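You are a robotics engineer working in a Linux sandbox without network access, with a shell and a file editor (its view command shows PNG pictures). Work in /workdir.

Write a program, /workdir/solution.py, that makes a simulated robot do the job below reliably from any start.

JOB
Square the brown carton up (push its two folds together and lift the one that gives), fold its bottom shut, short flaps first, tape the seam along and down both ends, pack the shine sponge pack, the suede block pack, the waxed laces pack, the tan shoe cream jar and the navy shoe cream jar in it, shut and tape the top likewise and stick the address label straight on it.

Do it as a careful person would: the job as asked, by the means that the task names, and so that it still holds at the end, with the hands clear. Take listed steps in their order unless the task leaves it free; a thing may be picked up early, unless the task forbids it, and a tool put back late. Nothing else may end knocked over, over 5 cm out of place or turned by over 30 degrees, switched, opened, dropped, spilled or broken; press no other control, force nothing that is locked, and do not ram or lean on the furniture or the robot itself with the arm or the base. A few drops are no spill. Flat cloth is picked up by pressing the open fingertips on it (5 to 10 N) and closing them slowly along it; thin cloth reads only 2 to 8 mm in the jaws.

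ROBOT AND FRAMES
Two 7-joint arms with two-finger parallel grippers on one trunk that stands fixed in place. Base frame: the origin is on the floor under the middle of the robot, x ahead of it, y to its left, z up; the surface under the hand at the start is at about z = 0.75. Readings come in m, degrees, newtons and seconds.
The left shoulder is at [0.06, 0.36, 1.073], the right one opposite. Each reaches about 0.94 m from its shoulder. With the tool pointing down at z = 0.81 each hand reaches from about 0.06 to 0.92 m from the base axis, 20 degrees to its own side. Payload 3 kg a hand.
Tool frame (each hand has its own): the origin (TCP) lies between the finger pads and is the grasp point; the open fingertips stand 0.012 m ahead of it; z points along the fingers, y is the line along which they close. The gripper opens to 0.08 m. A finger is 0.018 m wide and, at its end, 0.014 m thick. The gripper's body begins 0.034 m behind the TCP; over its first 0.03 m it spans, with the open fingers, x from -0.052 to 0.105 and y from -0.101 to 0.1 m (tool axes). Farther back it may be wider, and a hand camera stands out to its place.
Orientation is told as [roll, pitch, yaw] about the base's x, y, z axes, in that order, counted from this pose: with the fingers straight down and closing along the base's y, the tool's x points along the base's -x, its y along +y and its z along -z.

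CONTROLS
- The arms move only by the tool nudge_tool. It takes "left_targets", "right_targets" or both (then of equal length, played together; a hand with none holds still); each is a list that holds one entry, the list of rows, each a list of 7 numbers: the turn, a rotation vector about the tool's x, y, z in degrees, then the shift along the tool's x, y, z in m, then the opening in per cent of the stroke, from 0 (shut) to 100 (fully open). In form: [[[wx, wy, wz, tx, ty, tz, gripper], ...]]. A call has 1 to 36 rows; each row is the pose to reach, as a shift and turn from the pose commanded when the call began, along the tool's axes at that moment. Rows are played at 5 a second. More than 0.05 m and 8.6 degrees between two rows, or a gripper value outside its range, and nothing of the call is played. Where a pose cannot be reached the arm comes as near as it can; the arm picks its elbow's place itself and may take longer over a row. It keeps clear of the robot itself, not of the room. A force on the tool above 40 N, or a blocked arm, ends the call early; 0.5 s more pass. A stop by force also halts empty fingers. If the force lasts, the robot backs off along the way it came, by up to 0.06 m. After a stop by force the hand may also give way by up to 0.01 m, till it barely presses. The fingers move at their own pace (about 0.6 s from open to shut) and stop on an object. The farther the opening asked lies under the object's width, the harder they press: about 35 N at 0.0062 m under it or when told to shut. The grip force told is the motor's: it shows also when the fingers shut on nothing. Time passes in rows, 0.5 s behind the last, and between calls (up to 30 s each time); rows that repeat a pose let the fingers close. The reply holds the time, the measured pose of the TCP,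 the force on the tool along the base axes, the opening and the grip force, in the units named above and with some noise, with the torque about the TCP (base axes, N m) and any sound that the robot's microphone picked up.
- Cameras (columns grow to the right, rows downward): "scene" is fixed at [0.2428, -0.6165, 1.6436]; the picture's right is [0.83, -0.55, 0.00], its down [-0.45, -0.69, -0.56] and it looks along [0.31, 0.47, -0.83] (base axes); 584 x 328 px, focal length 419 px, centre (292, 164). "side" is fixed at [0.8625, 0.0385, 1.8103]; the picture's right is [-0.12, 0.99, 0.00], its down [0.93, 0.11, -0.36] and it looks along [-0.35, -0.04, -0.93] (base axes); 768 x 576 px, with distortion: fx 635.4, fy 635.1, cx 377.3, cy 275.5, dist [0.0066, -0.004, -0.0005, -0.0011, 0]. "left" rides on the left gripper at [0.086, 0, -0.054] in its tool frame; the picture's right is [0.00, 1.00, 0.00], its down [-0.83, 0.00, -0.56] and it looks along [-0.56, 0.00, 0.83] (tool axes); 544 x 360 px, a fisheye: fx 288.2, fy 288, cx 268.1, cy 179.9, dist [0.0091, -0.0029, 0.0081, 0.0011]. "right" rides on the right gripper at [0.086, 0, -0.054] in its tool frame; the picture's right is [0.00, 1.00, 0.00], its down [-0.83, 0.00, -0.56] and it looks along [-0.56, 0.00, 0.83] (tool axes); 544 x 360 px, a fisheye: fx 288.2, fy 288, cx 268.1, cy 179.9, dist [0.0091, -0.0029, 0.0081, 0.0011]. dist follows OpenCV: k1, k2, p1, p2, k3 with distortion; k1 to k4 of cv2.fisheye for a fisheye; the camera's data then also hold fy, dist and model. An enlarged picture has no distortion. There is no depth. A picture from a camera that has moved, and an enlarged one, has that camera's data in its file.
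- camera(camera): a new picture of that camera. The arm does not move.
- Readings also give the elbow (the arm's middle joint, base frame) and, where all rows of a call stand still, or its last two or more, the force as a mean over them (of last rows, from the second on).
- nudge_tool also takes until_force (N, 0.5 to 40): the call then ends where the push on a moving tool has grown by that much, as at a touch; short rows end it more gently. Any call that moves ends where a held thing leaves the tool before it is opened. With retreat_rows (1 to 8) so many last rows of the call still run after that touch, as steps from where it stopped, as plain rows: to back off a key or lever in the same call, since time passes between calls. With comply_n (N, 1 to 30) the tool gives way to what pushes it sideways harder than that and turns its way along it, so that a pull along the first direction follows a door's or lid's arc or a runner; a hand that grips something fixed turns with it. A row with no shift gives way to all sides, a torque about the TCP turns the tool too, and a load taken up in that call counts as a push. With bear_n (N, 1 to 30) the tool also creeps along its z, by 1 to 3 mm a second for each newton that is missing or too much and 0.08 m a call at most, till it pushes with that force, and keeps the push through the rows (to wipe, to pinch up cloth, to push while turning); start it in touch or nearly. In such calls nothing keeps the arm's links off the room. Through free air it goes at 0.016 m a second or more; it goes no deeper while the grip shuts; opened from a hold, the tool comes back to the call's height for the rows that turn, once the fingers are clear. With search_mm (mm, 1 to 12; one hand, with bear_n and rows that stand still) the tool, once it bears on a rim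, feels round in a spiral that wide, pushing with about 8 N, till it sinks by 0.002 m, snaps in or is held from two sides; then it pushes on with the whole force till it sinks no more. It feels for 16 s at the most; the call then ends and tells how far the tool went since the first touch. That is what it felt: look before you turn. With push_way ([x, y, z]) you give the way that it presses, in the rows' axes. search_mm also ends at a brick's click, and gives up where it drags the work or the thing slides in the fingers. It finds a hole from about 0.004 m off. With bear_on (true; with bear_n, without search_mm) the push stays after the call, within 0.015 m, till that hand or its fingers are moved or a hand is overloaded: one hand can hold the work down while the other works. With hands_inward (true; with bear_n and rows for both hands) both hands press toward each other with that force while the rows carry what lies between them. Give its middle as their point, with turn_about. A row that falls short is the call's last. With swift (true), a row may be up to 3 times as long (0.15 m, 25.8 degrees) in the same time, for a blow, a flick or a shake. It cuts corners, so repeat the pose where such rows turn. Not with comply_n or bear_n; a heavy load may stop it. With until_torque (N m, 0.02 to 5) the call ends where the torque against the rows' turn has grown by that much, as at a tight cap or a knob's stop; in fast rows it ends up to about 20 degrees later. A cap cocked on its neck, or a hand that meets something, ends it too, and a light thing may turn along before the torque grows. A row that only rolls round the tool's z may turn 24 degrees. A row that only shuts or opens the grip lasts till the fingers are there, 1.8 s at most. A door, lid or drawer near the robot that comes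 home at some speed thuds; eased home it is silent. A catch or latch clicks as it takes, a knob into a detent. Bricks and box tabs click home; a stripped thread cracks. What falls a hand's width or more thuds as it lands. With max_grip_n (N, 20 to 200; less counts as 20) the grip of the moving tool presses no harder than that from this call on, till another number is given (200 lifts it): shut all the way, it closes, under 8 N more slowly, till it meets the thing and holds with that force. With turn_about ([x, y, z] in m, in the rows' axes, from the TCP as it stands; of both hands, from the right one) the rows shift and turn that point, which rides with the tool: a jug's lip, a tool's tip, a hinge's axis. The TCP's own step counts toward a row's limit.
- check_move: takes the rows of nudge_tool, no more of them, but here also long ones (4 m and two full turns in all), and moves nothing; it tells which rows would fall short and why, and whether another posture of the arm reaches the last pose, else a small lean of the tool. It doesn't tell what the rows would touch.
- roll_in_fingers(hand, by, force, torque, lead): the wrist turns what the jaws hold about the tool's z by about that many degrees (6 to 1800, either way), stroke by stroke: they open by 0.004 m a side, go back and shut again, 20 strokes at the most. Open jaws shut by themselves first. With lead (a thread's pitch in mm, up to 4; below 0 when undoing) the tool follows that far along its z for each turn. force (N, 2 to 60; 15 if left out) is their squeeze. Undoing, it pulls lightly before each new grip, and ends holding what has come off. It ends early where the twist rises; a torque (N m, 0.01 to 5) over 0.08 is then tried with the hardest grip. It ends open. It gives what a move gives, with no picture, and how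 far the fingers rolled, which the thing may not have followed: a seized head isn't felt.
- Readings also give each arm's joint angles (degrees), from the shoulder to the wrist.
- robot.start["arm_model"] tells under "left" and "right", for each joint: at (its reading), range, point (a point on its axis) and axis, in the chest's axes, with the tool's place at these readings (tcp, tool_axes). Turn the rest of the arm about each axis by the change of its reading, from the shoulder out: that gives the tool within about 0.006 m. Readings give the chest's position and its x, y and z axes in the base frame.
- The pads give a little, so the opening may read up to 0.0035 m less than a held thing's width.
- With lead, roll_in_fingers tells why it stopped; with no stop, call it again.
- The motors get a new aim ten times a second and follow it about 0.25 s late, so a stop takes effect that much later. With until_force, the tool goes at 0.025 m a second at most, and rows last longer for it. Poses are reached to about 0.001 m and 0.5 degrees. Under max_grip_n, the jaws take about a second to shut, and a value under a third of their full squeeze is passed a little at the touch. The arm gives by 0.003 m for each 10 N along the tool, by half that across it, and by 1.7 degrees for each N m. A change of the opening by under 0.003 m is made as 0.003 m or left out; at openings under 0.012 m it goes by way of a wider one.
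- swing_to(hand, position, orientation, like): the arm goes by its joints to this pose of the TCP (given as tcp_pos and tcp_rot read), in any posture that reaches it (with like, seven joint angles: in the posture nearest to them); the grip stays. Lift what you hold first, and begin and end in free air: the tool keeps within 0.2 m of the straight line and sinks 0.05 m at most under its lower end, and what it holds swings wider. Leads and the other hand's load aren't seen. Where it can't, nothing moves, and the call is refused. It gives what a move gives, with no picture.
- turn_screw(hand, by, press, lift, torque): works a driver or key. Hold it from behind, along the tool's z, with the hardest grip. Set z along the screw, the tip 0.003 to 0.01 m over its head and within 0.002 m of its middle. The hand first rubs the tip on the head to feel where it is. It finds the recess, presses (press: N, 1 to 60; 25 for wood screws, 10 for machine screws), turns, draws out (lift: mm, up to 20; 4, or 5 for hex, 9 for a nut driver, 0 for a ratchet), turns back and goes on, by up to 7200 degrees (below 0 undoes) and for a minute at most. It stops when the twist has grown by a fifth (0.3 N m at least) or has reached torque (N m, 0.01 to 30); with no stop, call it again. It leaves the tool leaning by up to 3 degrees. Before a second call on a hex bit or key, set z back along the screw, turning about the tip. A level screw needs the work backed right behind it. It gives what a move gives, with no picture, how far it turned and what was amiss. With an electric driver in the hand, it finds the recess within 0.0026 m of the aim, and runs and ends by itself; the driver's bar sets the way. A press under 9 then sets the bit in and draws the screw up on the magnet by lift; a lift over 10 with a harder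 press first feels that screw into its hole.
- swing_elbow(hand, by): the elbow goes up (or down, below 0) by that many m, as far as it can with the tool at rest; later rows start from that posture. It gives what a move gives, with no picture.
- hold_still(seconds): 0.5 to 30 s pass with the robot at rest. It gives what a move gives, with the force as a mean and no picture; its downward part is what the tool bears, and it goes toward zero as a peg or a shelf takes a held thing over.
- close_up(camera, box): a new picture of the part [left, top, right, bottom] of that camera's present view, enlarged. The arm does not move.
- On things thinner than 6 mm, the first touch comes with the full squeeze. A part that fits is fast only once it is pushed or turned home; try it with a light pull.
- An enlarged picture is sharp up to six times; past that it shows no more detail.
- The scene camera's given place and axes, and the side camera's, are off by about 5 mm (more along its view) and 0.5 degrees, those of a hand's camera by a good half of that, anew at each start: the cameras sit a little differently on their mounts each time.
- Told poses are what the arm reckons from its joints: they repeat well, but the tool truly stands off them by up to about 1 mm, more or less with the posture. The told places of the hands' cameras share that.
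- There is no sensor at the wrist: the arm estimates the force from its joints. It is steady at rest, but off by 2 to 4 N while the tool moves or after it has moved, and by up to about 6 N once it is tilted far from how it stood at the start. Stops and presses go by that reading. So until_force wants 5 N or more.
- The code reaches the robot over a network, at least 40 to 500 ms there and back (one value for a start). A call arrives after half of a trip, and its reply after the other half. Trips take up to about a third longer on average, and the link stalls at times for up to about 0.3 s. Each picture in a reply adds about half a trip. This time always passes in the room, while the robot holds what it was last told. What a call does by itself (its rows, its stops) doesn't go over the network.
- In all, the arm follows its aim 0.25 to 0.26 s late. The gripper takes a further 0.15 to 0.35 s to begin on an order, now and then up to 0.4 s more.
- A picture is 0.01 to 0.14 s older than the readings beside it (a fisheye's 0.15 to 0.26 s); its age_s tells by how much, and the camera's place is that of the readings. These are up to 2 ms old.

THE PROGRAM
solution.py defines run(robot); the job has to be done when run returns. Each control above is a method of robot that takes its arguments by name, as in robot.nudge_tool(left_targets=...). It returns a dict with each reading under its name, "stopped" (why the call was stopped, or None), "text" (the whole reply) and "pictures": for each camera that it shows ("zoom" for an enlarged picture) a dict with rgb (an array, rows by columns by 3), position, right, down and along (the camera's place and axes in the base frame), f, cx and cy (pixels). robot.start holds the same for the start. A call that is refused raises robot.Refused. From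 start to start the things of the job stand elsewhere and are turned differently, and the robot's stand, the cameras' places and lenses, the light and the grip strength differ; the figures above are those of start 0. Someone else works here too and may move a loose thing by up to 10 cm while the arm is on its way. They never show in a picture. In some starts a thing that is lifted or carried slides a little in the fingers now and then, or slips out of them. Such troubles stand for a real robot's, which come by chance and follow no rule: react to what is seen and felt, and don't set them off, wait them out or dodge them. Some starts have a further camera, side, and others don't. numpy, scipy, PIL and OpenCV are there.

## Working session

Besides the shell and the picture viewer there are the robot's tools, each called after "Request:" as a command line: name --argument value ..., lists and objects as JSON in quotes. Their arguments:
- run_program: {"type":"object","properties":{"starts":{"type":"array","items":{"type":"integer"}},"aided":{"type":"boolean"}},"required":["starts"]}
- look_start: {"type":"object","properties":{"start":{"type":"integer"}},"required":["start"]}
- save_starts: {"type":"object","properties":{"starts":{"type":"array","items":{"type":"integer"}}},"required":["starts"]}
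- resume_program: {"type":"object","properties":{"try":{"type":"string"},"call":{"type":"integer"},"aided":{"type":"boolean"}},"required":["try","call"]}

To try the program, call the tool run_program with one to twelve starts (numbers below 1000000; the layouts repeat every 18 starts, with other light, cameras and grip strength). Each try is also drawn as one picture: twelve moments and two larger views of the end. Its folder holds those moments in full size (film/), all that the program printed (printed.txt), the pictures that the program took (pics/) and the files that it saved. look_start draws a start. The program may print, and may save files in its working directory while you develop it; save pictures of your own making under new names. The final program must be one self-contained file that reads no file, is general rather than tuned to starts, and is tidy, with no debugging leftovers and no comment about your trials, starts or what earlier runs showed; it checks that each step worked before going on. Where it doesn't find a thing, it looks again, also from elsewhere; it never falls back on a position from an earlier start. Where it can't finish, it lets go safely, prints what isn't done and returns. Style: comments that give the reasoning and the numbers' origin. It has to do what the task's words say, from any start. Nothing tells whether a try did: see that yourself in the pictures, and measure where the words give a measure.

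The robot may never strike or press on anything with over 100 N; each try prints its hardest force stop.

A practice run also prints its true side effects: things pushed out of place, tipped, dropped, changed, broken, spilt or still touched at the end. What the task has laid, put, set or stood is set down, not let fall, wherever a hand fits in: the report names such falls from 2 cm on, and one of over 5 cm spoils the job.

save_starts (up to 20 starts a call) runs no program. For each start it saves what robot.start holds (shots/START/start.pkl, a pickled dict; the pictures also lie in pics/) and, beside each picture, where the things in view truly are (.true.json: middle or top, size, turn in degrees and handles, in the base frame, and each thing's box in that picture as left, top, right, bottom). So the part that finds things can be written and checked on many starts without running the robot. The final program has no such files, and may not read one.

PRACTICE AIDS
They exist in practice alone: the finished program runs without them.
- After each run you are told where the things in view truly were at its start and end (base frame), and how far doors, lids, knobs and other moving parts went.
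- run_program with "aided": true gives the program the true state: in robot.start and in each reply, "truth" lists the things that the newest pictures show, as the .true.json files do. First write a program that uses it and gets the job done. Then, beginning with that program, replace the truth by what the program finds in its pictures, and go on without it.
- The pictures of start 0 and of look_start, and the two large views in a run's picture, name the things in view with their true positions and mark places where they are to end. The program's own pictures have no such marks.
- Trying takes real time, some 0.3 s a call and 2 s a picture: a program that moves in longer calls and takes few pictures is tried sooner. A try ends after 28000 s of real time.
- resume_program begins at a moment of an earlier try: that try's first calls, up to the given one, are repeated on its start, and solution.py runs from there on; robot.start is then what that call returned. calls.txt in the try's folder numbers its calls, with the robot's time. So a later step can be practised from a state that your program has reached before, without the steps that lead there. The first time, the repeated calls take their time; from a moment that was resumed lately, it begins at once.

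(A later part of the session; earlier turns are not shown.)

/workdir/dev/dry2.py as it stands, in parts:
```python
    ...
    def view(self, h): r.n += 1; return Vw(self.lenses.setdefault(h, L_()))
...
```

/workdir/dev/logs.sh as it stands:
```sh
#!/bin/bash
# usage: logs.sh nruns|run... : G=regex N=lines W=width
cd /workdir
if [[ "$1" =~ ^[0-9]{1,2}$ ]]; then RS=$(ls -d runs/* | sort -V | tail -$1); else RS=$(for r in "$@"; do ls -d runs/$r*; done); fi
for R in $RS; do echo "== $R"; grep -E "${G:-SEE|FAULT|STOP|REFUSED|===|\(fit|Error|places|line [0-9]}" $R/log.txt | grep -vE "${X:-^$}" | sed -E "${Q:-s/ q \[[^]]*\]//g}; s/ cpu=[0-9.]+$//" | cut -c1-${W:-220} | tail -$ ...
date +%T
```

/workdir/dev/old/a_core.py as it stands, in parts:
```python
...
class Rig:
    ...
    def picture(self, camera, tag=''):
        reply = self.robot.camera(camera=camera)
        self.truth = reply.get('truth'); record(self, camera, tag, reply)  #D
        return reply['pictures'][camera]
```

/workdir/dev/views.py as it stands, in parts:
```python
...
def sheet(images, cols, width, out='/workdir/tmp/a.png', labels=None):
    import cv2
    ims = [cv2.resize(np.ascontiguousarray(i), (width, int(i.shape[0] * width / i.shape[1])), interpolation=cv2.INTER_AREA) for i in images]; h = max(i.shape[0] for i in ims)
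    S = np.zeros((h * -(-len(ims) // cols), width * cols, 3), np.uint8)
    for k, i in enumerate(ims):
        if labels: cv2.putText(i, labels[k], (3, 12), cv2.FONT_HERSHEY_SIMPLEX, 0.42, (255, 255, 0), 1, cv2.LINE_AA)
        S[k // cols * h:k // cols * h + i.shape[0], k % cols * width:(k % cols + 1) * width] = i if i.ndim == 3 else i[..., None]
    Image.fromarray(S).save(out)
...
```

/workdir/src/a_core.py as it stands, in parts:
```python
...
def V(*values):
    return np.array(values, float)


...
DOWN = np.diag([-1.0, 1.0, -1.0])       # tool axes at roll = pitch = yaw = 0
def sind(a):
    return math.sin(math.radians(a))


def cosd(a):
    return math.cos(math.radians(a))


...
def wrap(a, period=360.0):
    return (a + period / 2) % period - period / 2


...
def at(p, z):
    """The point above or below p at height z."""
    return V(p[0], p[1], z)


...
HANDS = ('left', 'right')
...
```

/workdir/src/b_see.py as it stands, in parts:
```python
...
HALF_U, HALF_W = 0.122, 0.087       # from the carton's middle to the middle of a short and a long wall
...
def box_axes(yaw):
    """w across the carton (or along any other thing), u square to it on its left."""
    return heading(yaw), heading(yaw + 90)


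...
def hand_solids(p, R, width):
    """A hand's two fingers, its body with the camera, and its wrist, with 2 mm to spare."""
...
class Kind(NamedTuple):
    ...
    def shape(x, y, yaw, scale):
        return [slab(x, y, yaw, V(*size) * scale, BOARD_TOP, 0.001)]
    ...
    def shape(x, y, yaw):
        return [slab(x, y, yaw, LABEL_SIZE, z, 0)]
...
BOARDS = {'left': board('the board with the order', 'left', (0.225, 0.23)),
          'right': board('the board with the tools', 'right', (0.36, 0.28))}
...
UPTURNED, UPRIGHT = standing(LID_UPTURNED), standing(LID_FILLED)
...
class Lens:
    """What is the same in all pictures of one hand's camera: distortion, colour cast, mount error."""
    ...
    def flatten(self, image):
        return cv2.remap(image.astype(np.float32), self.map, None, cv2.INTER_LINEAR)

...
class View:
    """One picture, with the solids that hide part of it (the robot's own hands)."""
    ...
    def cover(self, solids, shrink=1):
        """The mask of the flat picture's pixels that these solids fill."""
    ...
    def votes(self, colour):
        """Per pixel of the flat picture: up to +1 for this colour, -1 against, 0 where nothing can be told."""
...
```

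View /workdir/runs/062_start100/film.png

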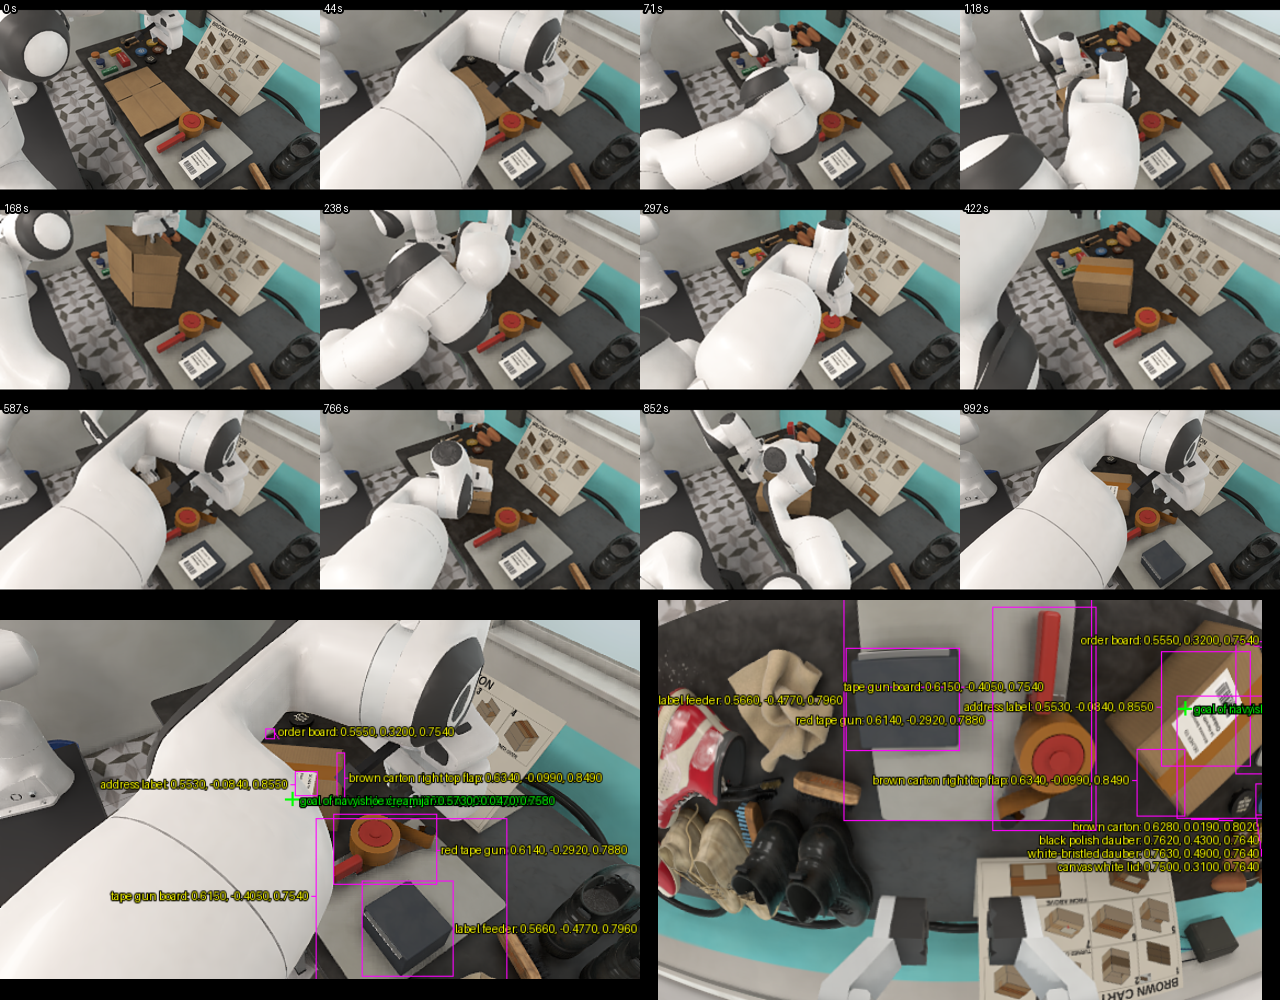

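```bash
cd /workdir; for r in runs/05[0-9]_* runs/06[01]*; do echo $r $(stat -c %y $r/solution.py | cut -c12-19) $(stat -c %y $r/log.txt | cut -c12-19) $(grep -o "=== [a-z0-9]* " $r/log.txt | tr -d '= ' | tr '\n' ' '); done;  G='.' N=500 dev/logs.sh 062_start100 | awk '/=== step 10/{p=1} p' | cut -c1-200 | grep -v " pic " | head -60
```

```text
runs/050_start5 10:35:21 10:36:08
runs/051_start5 10:37:38 10:42:26
runs/052_start5 10:45:47 10:51:41 tape flip pack
runs/053_start5 10:55:37 10:59:07
runs/054_start5 11:00:00 11:05:09 splay pack fold2 tape2
runs/055_start5 11:08:04 11:18:29 long2 tape2 label end
runs/056_start5 11:25:03 11:29:02 label end
runs/057_start19 11:37:36 11:40:18 open stand
runs/057_start22 11:37:36 11:56:57 open stand square fold shift tape flip splay pack fold2 tape2 label end
runs/057_start29 11:37:36 11:56:18 open stand square fold shift tape flip splay pack fold2 tape2 label end
runs/057_start34 11:37:36 11:47:34 open stand square fold shift tape flip splay pack
runs/058_start23 12:13:20 12:27:28 open stand square fold shift tape flip splay
runs/058_start32 12:14:04 12:27:17 open stand square fold shift tape flip splay
runs/058_start37 12:13:18 12:19:00 open stand square fold
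runs/058_start40 12:14:03 12:27:54 open stand square fold shift tape flip splay
runs/058_start48 12:13:20 12:27:56 open stand square fold shift tape flip splay
runs/058_start52 12:13:19 12:26:52 open stand square fold shift tape flip splay
runs/059_start32 12:31:35 12:43:05
runs/060_start32 12:45:32 12:47:04
runs/061_start32 12:53:24 13:07:41 splay pack fold2 tape2 label end
=== step 10 stick the label on begins after call 398 t=915.0
[399] swing act:1515 t=917.0   | l [0.55,0.421,1.13] [0,0,0] F [0,1,-1] T [-0.1,-0.0,-0.2] w 0.0801
[400] swing find:723 t=920.5   | r [0.481,-0.477,1.016] [0,4,0] F [1,-3,1] T [0.3,0.1,-0.1] w 0.0359
[401] SEE find act:1517 address label (0.539,-0.477) -0.2 q=0.75  err -0.9,0.3mm -0.2
[402] swing take_label:1217 t=923.5   | r [0.541,-0.477,1.012] [-38,0,90] F [0,-4,0] T [0.2,0.0,0.1] w 0.0359
[403] SEE confirm take_label:1218 address label (0.538,-0.476) -0.1 q=0.75  err -2.3,0.7mm -0.1
[404] nudge take_label:1220 t=926.0   | r [0.465,-0.476,0.842] [-50,0,90] F [0,-2,2] T [0.0,0.2,0.2] w 0.0278
[405] nudge take_label:1221 t=927.4   | r [0.49,-0.476,0.841] [-50,0,90] F [-1,-3,1] T [0.0,0.1,0.1] w 0.0278
[406] nudge take_label:1223 t=929.0   | r [0.49,-0.477,0.855] [-50,0,90] F [0,-3,-2] T [0.1,-0.1,-0.1] w 0.0138
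[407] nudge take_label:1224 t=931.1   | r [0.491,-0.476,0.858] [-51,0,90] F [4,-6,5] T [0.2,-0.2,-0.0] w 0.0005
[408] nudge take_label:1225 t=934.3   | r [0.489,-0.476,0.914] [-50,0,90] F [0,-3,-2] T [0.1,-0.1,0.1] w 0.0003
[409] nudge take_label:1226 t=936.7   | r [0.541,-0.477,1.025] [-38,0,90] F [-1,-4,-1] T [0.3,-0.0,0.1] w 0.0003
[411] swing lay_label:1241 t=940.7   | r [0.54,-0.071,1.062] [-45,0,50] F [0,-5,-1] T [0.1,-0.0,0.2] w 0.0003
[412] nudge lay_label:1242 t=942.7   | r [0.539,-0.072,0.961] [-50,0,50] F [0,-4,0] T [0.1,0.2,0.1] w 0.0003
[413] SEE confirm lay_label:1243 carton/U (0.573,-0.047) 50.3 91.3 85.5 84.9 90.3 92.2 q=0.62  err -0.7,0.4mm 0.3 2.2 leftt=90,backt=90,frontt=90
[414] nudge lay_label:1244 t=948.3   | r [0.523,-0.058,0.889] [-27,0,50] F [-1,-7,16] T [0.0,-0.2,0.2] w 0.0008
[415] nudge lay_label:1245 t=951.8   | r [0.524,-0.058,0.891] [-27,0,50] F [-1,-2,0] T [0.1,-0.1,-0.0] w 0.0164
[416] nudge lay_label:1246 t=954.0   | r [0.504,-0.041,0.888] [-26,0,50] F [0,-5,1] T [0.4,0.1,0.1] w 0.0161
[417] nudge lay_label:1247 t=955.9   | r [0.505,-0.042,0.948] [-26,0,50] F [-1,-3,-1] T [0.2,0.1,-0.0] w 0.0161
[418] swing find:723 t=958.5   | r [0.463,-0.194,1.194] [0,-2,52] F [0,-2,0] T [0.1,0.1,-0.2] w 0.0161
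[419] swing find:723 t=960.6   | l [0.463,0.094,1.194] [0,-2,-52] F [0,2,-1] T [-0.3,0.2,-0.2] w 0.0801
[421] SEE find see_box:1325 carton/U (0.572,-0.048) 49.7 91.5 84.2 82.1 90.3 92.3 q=0.64  err 1.0,-1.4mm -0.3 2.4 leftt=90,backt=90,frontt=90,rightt=90
[421] SEE fit stick_label:1527 address label (0.551,-0.084) 139.9 q=0.75  err -1.6,0.1mm -0.1
[422] swing stick_label:1528 t=963.7   | l [0.55,0.422,1.13] [0,0,0] F [-1,1,0] T [-0.3,-0.0,-0.1] w 0.0801
[423] swing press_label:1253 t=966.5   | r [0.552,-0.084,1.003] [0,0,140] F [0,-4,2] T [0.3,0.1,0.1] w 0.0161
[424] nudge press_label:1256 t=968.3   | r [0.551,-0.084,0.877] [0,0,140] F [0,-3,1] T [0.3,0.0,-0.0] w 0.0203
[425] nudge press_label:1257 t=970.5   | r [0.552,-0.084,0.868] [0,0,140] F [-4,-7,17] T [0.1,0.1,0.0] w 0.0211
[426] nudge press_label:1258 t=971.6   | r [0.552,-0.085,0.877] [0,0,140] F [0,-2,-1] T [0.2,0.1,-0.2] w 0.0203
[427] nudge press_label:1256 t=972.8   | r [0.523,-0.059,0.877] [0,0,140] F [1,-3,1] T [0.4,0.1,-0.1] w 0.0203
[428] nudge press_label:1257 t=975.0   | r [0.523,-0.059,0.868] [0,0,140] F [-3,-5,17] T [-0.1,0.1,0.1] w 0.0208
[429] nudge press_label:1258 t=976.3   | r [0.523,-0.059,0.877] [0,0,140] F [0,-3,0] T [0.2,0.1,-0.1] w 0.0203
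[430] nudge press_label:1256 t=977.7   | r [0.581,-0.109,0.877] [0,0,140] F [-2,-3,0] T [0.1,0.1,-0.1] w 0.0203
[431] nudge press_label:1257 t=979.9   | r [0.581,-0.109,0.867] [0,0,140] F [-4,-5,15] T [0.1,0.1,-0.0] w 0.0208
[432] nudge press_label:1258 t=981.1   | r [0.581,-0.109,0.877] [0,0,140] F [-1,-1,-1] T [0.1,-0.0,-0.2] w 0.0203
[433] nudge press_label:1259 t=982.5   | r [0.581,-0.108,0.986] [0,0,140] F [-1,-2,-2] T [0.1,0.0,-0.3] w 0.0203
[434] swing find:723 t=985.5   | r [0.46,-0.192,1.194] [0,-2,52] F [0,-2,0] T [0.3,0.1,-0.1] w 0.0203
[435] swing find:723 t=987.3   | l [0.46,0.096,1.194] [0,-2,-52] F [1,2,-1] T [-0.4,0.3,-0.2] w 0.0801
[437] SEE find see_box:1325 carton/U (0.571,-0.048) 50.1 91.6 84.5 81.5 88.6 91.8 q=0.64  err 0.3,-1.4mm 0.1 2.5 leftt=90,backt=90,frontt=90,rightt=90
[437] SEE fit stick_label:1531 address label (0.551,-0.084) 139.6 q=0.76  err -1.6,-0.1mm -0.4
[438] swing run:1549 t=990.4   | l [0.55,0.422,1.13] [0,0,0] F [-1,1,-1] T [-0.2,0.1,-0.1] w 0.0801
[439] swing run:1549 t=992.3   | r [0.55,-0.42,1.13] [0,0,0] F [0,0,1] T [0.0,0.3,0.0] w 0.0203
=== end after call 439
14:38:25
```

```bash
cd /workdir; cat > dev/see.py <<'EOF'
"""Offline harness for the perception (runs made with dev/tail.py)."""
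import sys, os, pickle, time, glob; sys.path.insert(0, '/workdir/dev')
import views as VW
for f in ('a_core', 'b_see', 'c_moves', 'd_job'): exec(compile(open(f'/workdir/src/{f}.py').read(), f, 'exec'))
def hiding(P):
    S = P['state']; h = P['camera']; out = []
    for k in HANDS:
        s = hand_solids(V(*S[k + '_tcp_pos']), Rotation.from_euler('xyz', S[k + '_tcp_rot'], degrees=True).as_matrix() @ DOWN, S[k + '_grip_width'])
        out += s[:3] if k == h else s
    return out
def tool(P, k=None):
    S = P['state']; k = k or P['camera']
    return V(*S[k + '_tcp_pos']), Rotation.from_euler('xyz', S[k + '_tcp_rot'], degrees=True).as_matrix() @ DOWN
def load(run, calibrated=True):
    run = glob.glob(f'/workdir/runs/{run}*')[0]; Ps = [P for P in VW.load(run) if P['camera'] in HANDS]; L = {h: Lens(next(P for P in Ps if P['camera'] == h)) for h in {P['camera'] for P in Ps}}
    states = [f for f in sorted(glob.glob(run + '/state*.pkl')) if not f.endswith('state0.pkl')]
    if calibrated and states:
        for h, (m, c) in pickle.load(open(states[0], 'rb'))['lenses'].items():
            if h in L: L[h].mount, L[h].cast = m, c
    return {P['n']: View(P, L[P['camera']], hiding(P)) for P in Ps}
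def drawn(view, solids, votes=None, crop=True):
    im = np.dstack([view.lens.flatten(view.picture['rgb'][..., k]) for k in range(3)]).clip(0, 255)
    if votes is not None:
        v = votes[0] / (view.lens.weight + 1e-6); im = im * 0.6 + np.dstack([np.clip(-v, 0, 1) * 25, np.clip(v, 0, 1) * 110, (votes[1] == 0) * 70])
    im = np.ascontiguousarray(im.clip(0, 255).astype(np.uint8)); m = view.cover(solids)
    cv2.drawContours(im, cv2.findContours(m, cv2.RETR_LIST, cv2.CHAIN_APPROX_NONE)[0], -1, (255, 0, 255), 1)
    if crop and m.any():
        x, y, w, h = cv2.boundingRect(m); r = int(max(w, h) * 0.62) + 8; im = cv2.getRectSubPix(im, (2 * r, 2 * r), (x + w / 2, y + h / 2))
    return im
def true_box(T):
    th = ([t['now'] if 'back' not in n else 180 - t['now'] for n, t in T.items() if n.endswith('wall')] + [90])[0]
    F = V(*T['brown carton']['centre']); yaw = wrap(T['brown carton']['yaw'] + 65, 180) + 25; w, u = box_axes(yaw); s = 1 if F[2] > 0.85 else -1
    return at(F + s * HALF_W * (w * sind(th) - u * cosd(th)), 0), yaw, th, s
def pmap(f, items):
    from multiprocessing import Pool
    cv2.setNumThreads(1)
    with Pool(2) as p: return p.map(f, items, chunksize=1)
EOF
cat > tmp/q2.py <<'EOF'
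exec(open('/workdir/dev/see.py').read())
W=load('062_start102', False); ims=[]
for n in (16,18,20,22):
    v=W[n]; s=BOARDS['right'].shape(0.758,-0.438,-2,1)
    ims+=[drawn(v,s), drawn(v,s,v.votes('board'))]
VW.sheet(ims[::2]+ims[1::2],4,390)
EOF
python3 tmp/q2.py
```

```text
(no output)
```

View /workdir/tmp/a.png

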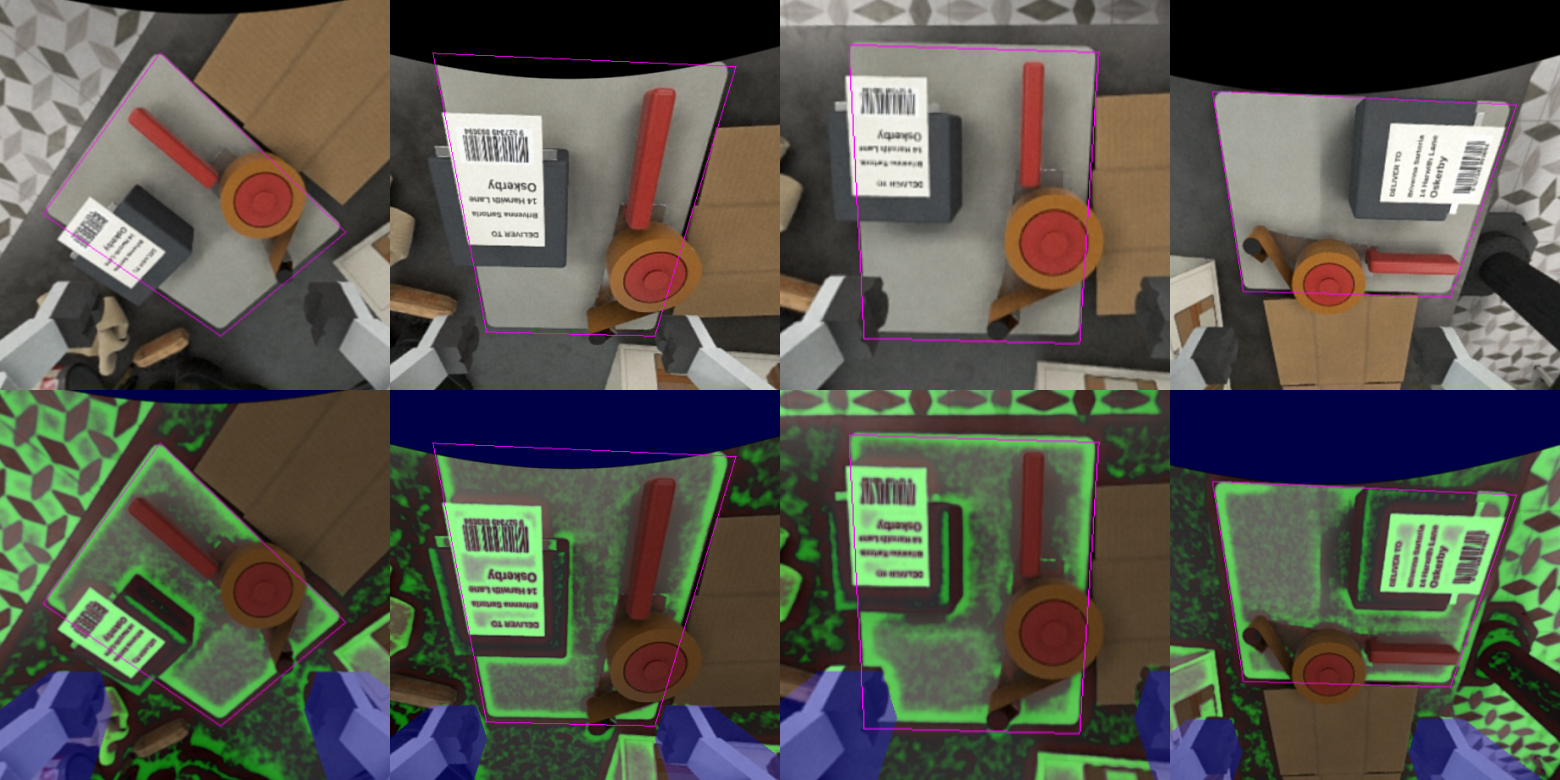

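```bash
cd /workdir; sed -n '/=== label/,$p' runs/061_start32/log.txt | tr -d '\n' | sed 's/\[\([0-9]*\)\] /\n[\1] /g' | sed -E 's/ q \[[^]]*\] sw -?[0-9]+//g' | cut -c1-170 | head -40; grep -n "^def take_label" -A52 dev/old/c_job.py | cut -c1-200; grep -n "^K = \|^K.update\|^     " dev/old/c_job.py | head -8
cat > tmp/q2.py <<'EOF'
exec(open('/workdir/dev/see.py').read())
ims=[]
for run,ns,pose in (('062_start101',(256,275),(0.607,0.053,-1.2,90.3,-46.6,0,0,0)),('062_start100',(238,283),(0.582,-0.008,-1.7,90.8,-46.4,0,0,0))):
  W=load(run)
  for n in ns:
    v=W[n]; s=UPRIGHT.shape(*pose)
    ims+=[drawn(v,s,None,False), drawn(v,s,v.votes('card'),False)]
VW.sheet(ims[::2]+ims[1::2],4,390)
EOF
python3 tmp/q2.py
```

```text
=== label begins after call 442
[444] aim  t=792.6     r [0.629,-0.507,1.009] [0,4,0] F [0,3,0] T [-0.4,-0.1,0.2] w 0.0799
[446] l over t=795.0     r [0.685,-0.507,1.012] [-38,0,89] F [-1,2,-1] T [-0.2,-0.1,-0.2] w 0.0799
[448] l front t=796.9     r [0.61,-0.505,0.841] [-50,0,89] F [-1,1,0] T [-0.0,-0.0,0.0] w 0.0276
[450] l in t=798.1     r [0.635,-0.506,0.842] [-50,0,89] F [0,3,-1] T [-0.3,-0.1,-0.2] w 0.0276
[451] l half t=799.5     r [0.635,-0.506,0.855] [-50,0,89] F [0,1,-2] T [-0.2,-0.1,0.0] w 0.0146
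[452] l shut t=801.5     r [0.635,-0.506,0.855] [-50,0,89] F [1,2,2] T [-0.2,-0.2,0.1] w 0.0005
[454] l up t=806.5     r [0.685,-0.507,1.025] [-38,0,89] F [-2,1,0] T [-0.0,-0.2,0.0] w 0.0005
[456] l swung t=809.5     r [0.613,-0.073,1.061] [-45,0,51] F [-1,2,-2] T [-0.1,-0.1,0.1] w 0.0005
[457] l above t=811.1     r [0.613,-0.073,0.961] [-50,0,51] F [-1,2,-1] T [-0.3,-0.0,0.1] w 0.0005
[459] l down t=816.2     r [0.597,-0.059,0.885] [-26,0,51] F [0,0,4] T [-0.2,0.0,0.3] w 0.0005
[462] l off t=822.0     r [0.577,-0.044,0.948] [-26,0,51] F [-1,1,0] T [-0.1,-0.2,0.1] w 0.0163
[463] aim  t=824.2     r [0.536,-0.194,1.114] [0,-2,52] F [0,1,2] T [-0.2,0.1,0.1] w 0.0163
[465] aim  t=828.5     l [0.536,0.094,1.114] [0,-2,-52] F [1,-1,1] T [0.2,-0.1,-0.1] w 0.0799
[467] laid: C@[0.699,0.021,0.802] y-39.0 t90; left top=90; back top=90; front top=90; left wall=90; back wall=90; left bot=90; right wall=90; back bot=90; front bot=90; r
[469] lp over t=834.3     r [0.622,-0.081,1.003] [0,0,141] F [0,1,0] T [-0.4,-0.1,0.2] w 0.0799
[471] lp press t=837.8     r [0.622,-0.08,0.868] [0,0,141] F [-3,-2,13] T [0.0,0.2,0.2] w 0.0194
[474] lp press t=841.7     r [0.592,-0.056,0.867] [0,0,141] F [-4,-3,13] T [-0.2,0.0,0.5] w 0.0194
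[477] lp press t=845.8     r [0.652,-0.104,0.868] [0,0,141] F [-3,0,11] T [-0.4,0.1,0.1] w 0.0197
[480] aim  t=850.9     r [0.531,-0.191,1.114] [0,-2,52] F [0,1,0] T [-0.2,0.1,0.1] w 0.0194
[482] aim  t=855.4     l [0.532,0.098,1.114] [0,-2,-52] F [-1,-1,1] T [0.2,-0.2,-0.1] w 0.0799
[484] end: C@[0.699,0.021,0.802] y-39.0 t90; left top=90; back top=90; front top=90; left wall=90; back wall=90; right top=90; left bot=90; right wall=90; back bot=90   b
359:def take_label(b, L, yaw):
360-    f, e = box_axes(yaw); pitch = K['lp']
361-    R = label_hand(f, pitch)
362-    P = L - f * (0.057 - 0.018) - R[:, 2] * TIP
363-    b.swing('right', P + f * K['lof'] + Z * 0.17, label_hand(f, K['lo']), K['lsw']); show(b, 'l over'); b.picture('right', 'l hover')
364-    b.go(right=[(P - f * 0.03 + Z * 0.05, R, 35), (P - f * 0.025,)]); show(b, 'l front'); b.picture('right', 'l front')
365-    b.go(right=(P,), step=0.01); show(b, 'l in')
366-    P = P + Z * 0.02 * sind(pitch)
367-    b.go(right=(P, R, 18), step=0.004); show(b, 'l half')
368-    b.go(right=(P, R, 0), hold=4); show(b, 'l shut')
369-    b.go(right=(P + Z * 0.06,), step=0.005)
370-    b.go(right=(P + Z * 0.17 + f * K['lof'], label_hand(f, K['lo'])), step=0.02); show(b, 'l up'); b.picture('right', 'l held')
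371-
372-
373-def lay_label(b, c, yaw, top):
374-    w, u = box_axes(yaw); d = u * K['ld']
375-    mid = at(c + w * K['lw'], top); far = mid + d * 0.06
376-    def pose(back, h, pitch):
377-        R = label_hand(d, pitch)
378-        return (far - d * back + Z * h - R[:, 2] * TIP, R)
379-    b.swing('right', *pose(0.065, 0.2, 45), K['lsw2']); show(b, 'l swung')
380-    b.go(right=pose(0.065, 0.1, 40), step=0.025, turn=5); show(b, 'l above'); b.picture('right', 'l above')
381-    b.go(right=[pose(0.068, 0.072, 40), pose(0.078, 0.05, 44), pose(0.086, 0.032, 54), pose(0.09, 0.02, 64)], step=0.004); show(b, 'l down')
382-    b.go(right=(None, None, 20), hold=4)
383-    b.go(right=[(b.p['right'] - d * 0.025 + Z * 0.004,)], step=0.004)
384-    b.go(right=(b.p['right'] + Z * 0.06,), step=0.01); show(b, 'l off')
385-
386-
387-def press_label(b, mid, yaw):
388-    w, u = box_axes(yaw); R = hand(-Z, -u)
389-    b.swing('right', mid + Z * 0.15, R, 50); show(b, 'lp over')
390-    for k in (0, 1, -1):
391-        P = mid + u * 0.038 * k + Z * TIP
392-        b.go(right=(P + Z * 0.012, R, 25), step=0.03)
393-        b.go(right=(P - Z * 0.003,), step=0.004, hold=3); show(b, 'lp press')
394-        b.go(right=(P + Z * 0.012,), step=0.01)
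395-    b.go(right=(P + Z * 0.12,))
396-
397-
398-K = dict(cl=-0.007, spn=28, spf=-12, spfar=-60, spsw=60, spu=0.05, spw=0.03, py=0.21, kx=0.055, e3=70, taz=115, waz=128, wsw=45, sv=((0.0, 0.33, -130, 22, 0.42), (0.03, 0.36, 180, 30, 0.34), (-0.0
15:        side, tilt = heading(azimuth + wrap(home - azimuth) * nearer), down + max(0, 40 - down) * nearer
16:        R = hand(leaning(side, tilt - CAMERA_TILT), side)
17:        p = target + (side * sind(tilt) + Z * cosd(tilt)) * far - R @ CAMERA_AT
18:        if any(True for q in postures(h, p, R, swivel)):
19:            break
36:        for dx, dy, azimuth, down, far in K['sv']:
37:            aim(b, h, c + V(dx, dy * SIDE[h], 0), azimuth * SIDE[h], down, far); out.append(b.picture(h, 'survey'))
48:        f, e = heading(yaw), heading(yaw + 90)
```

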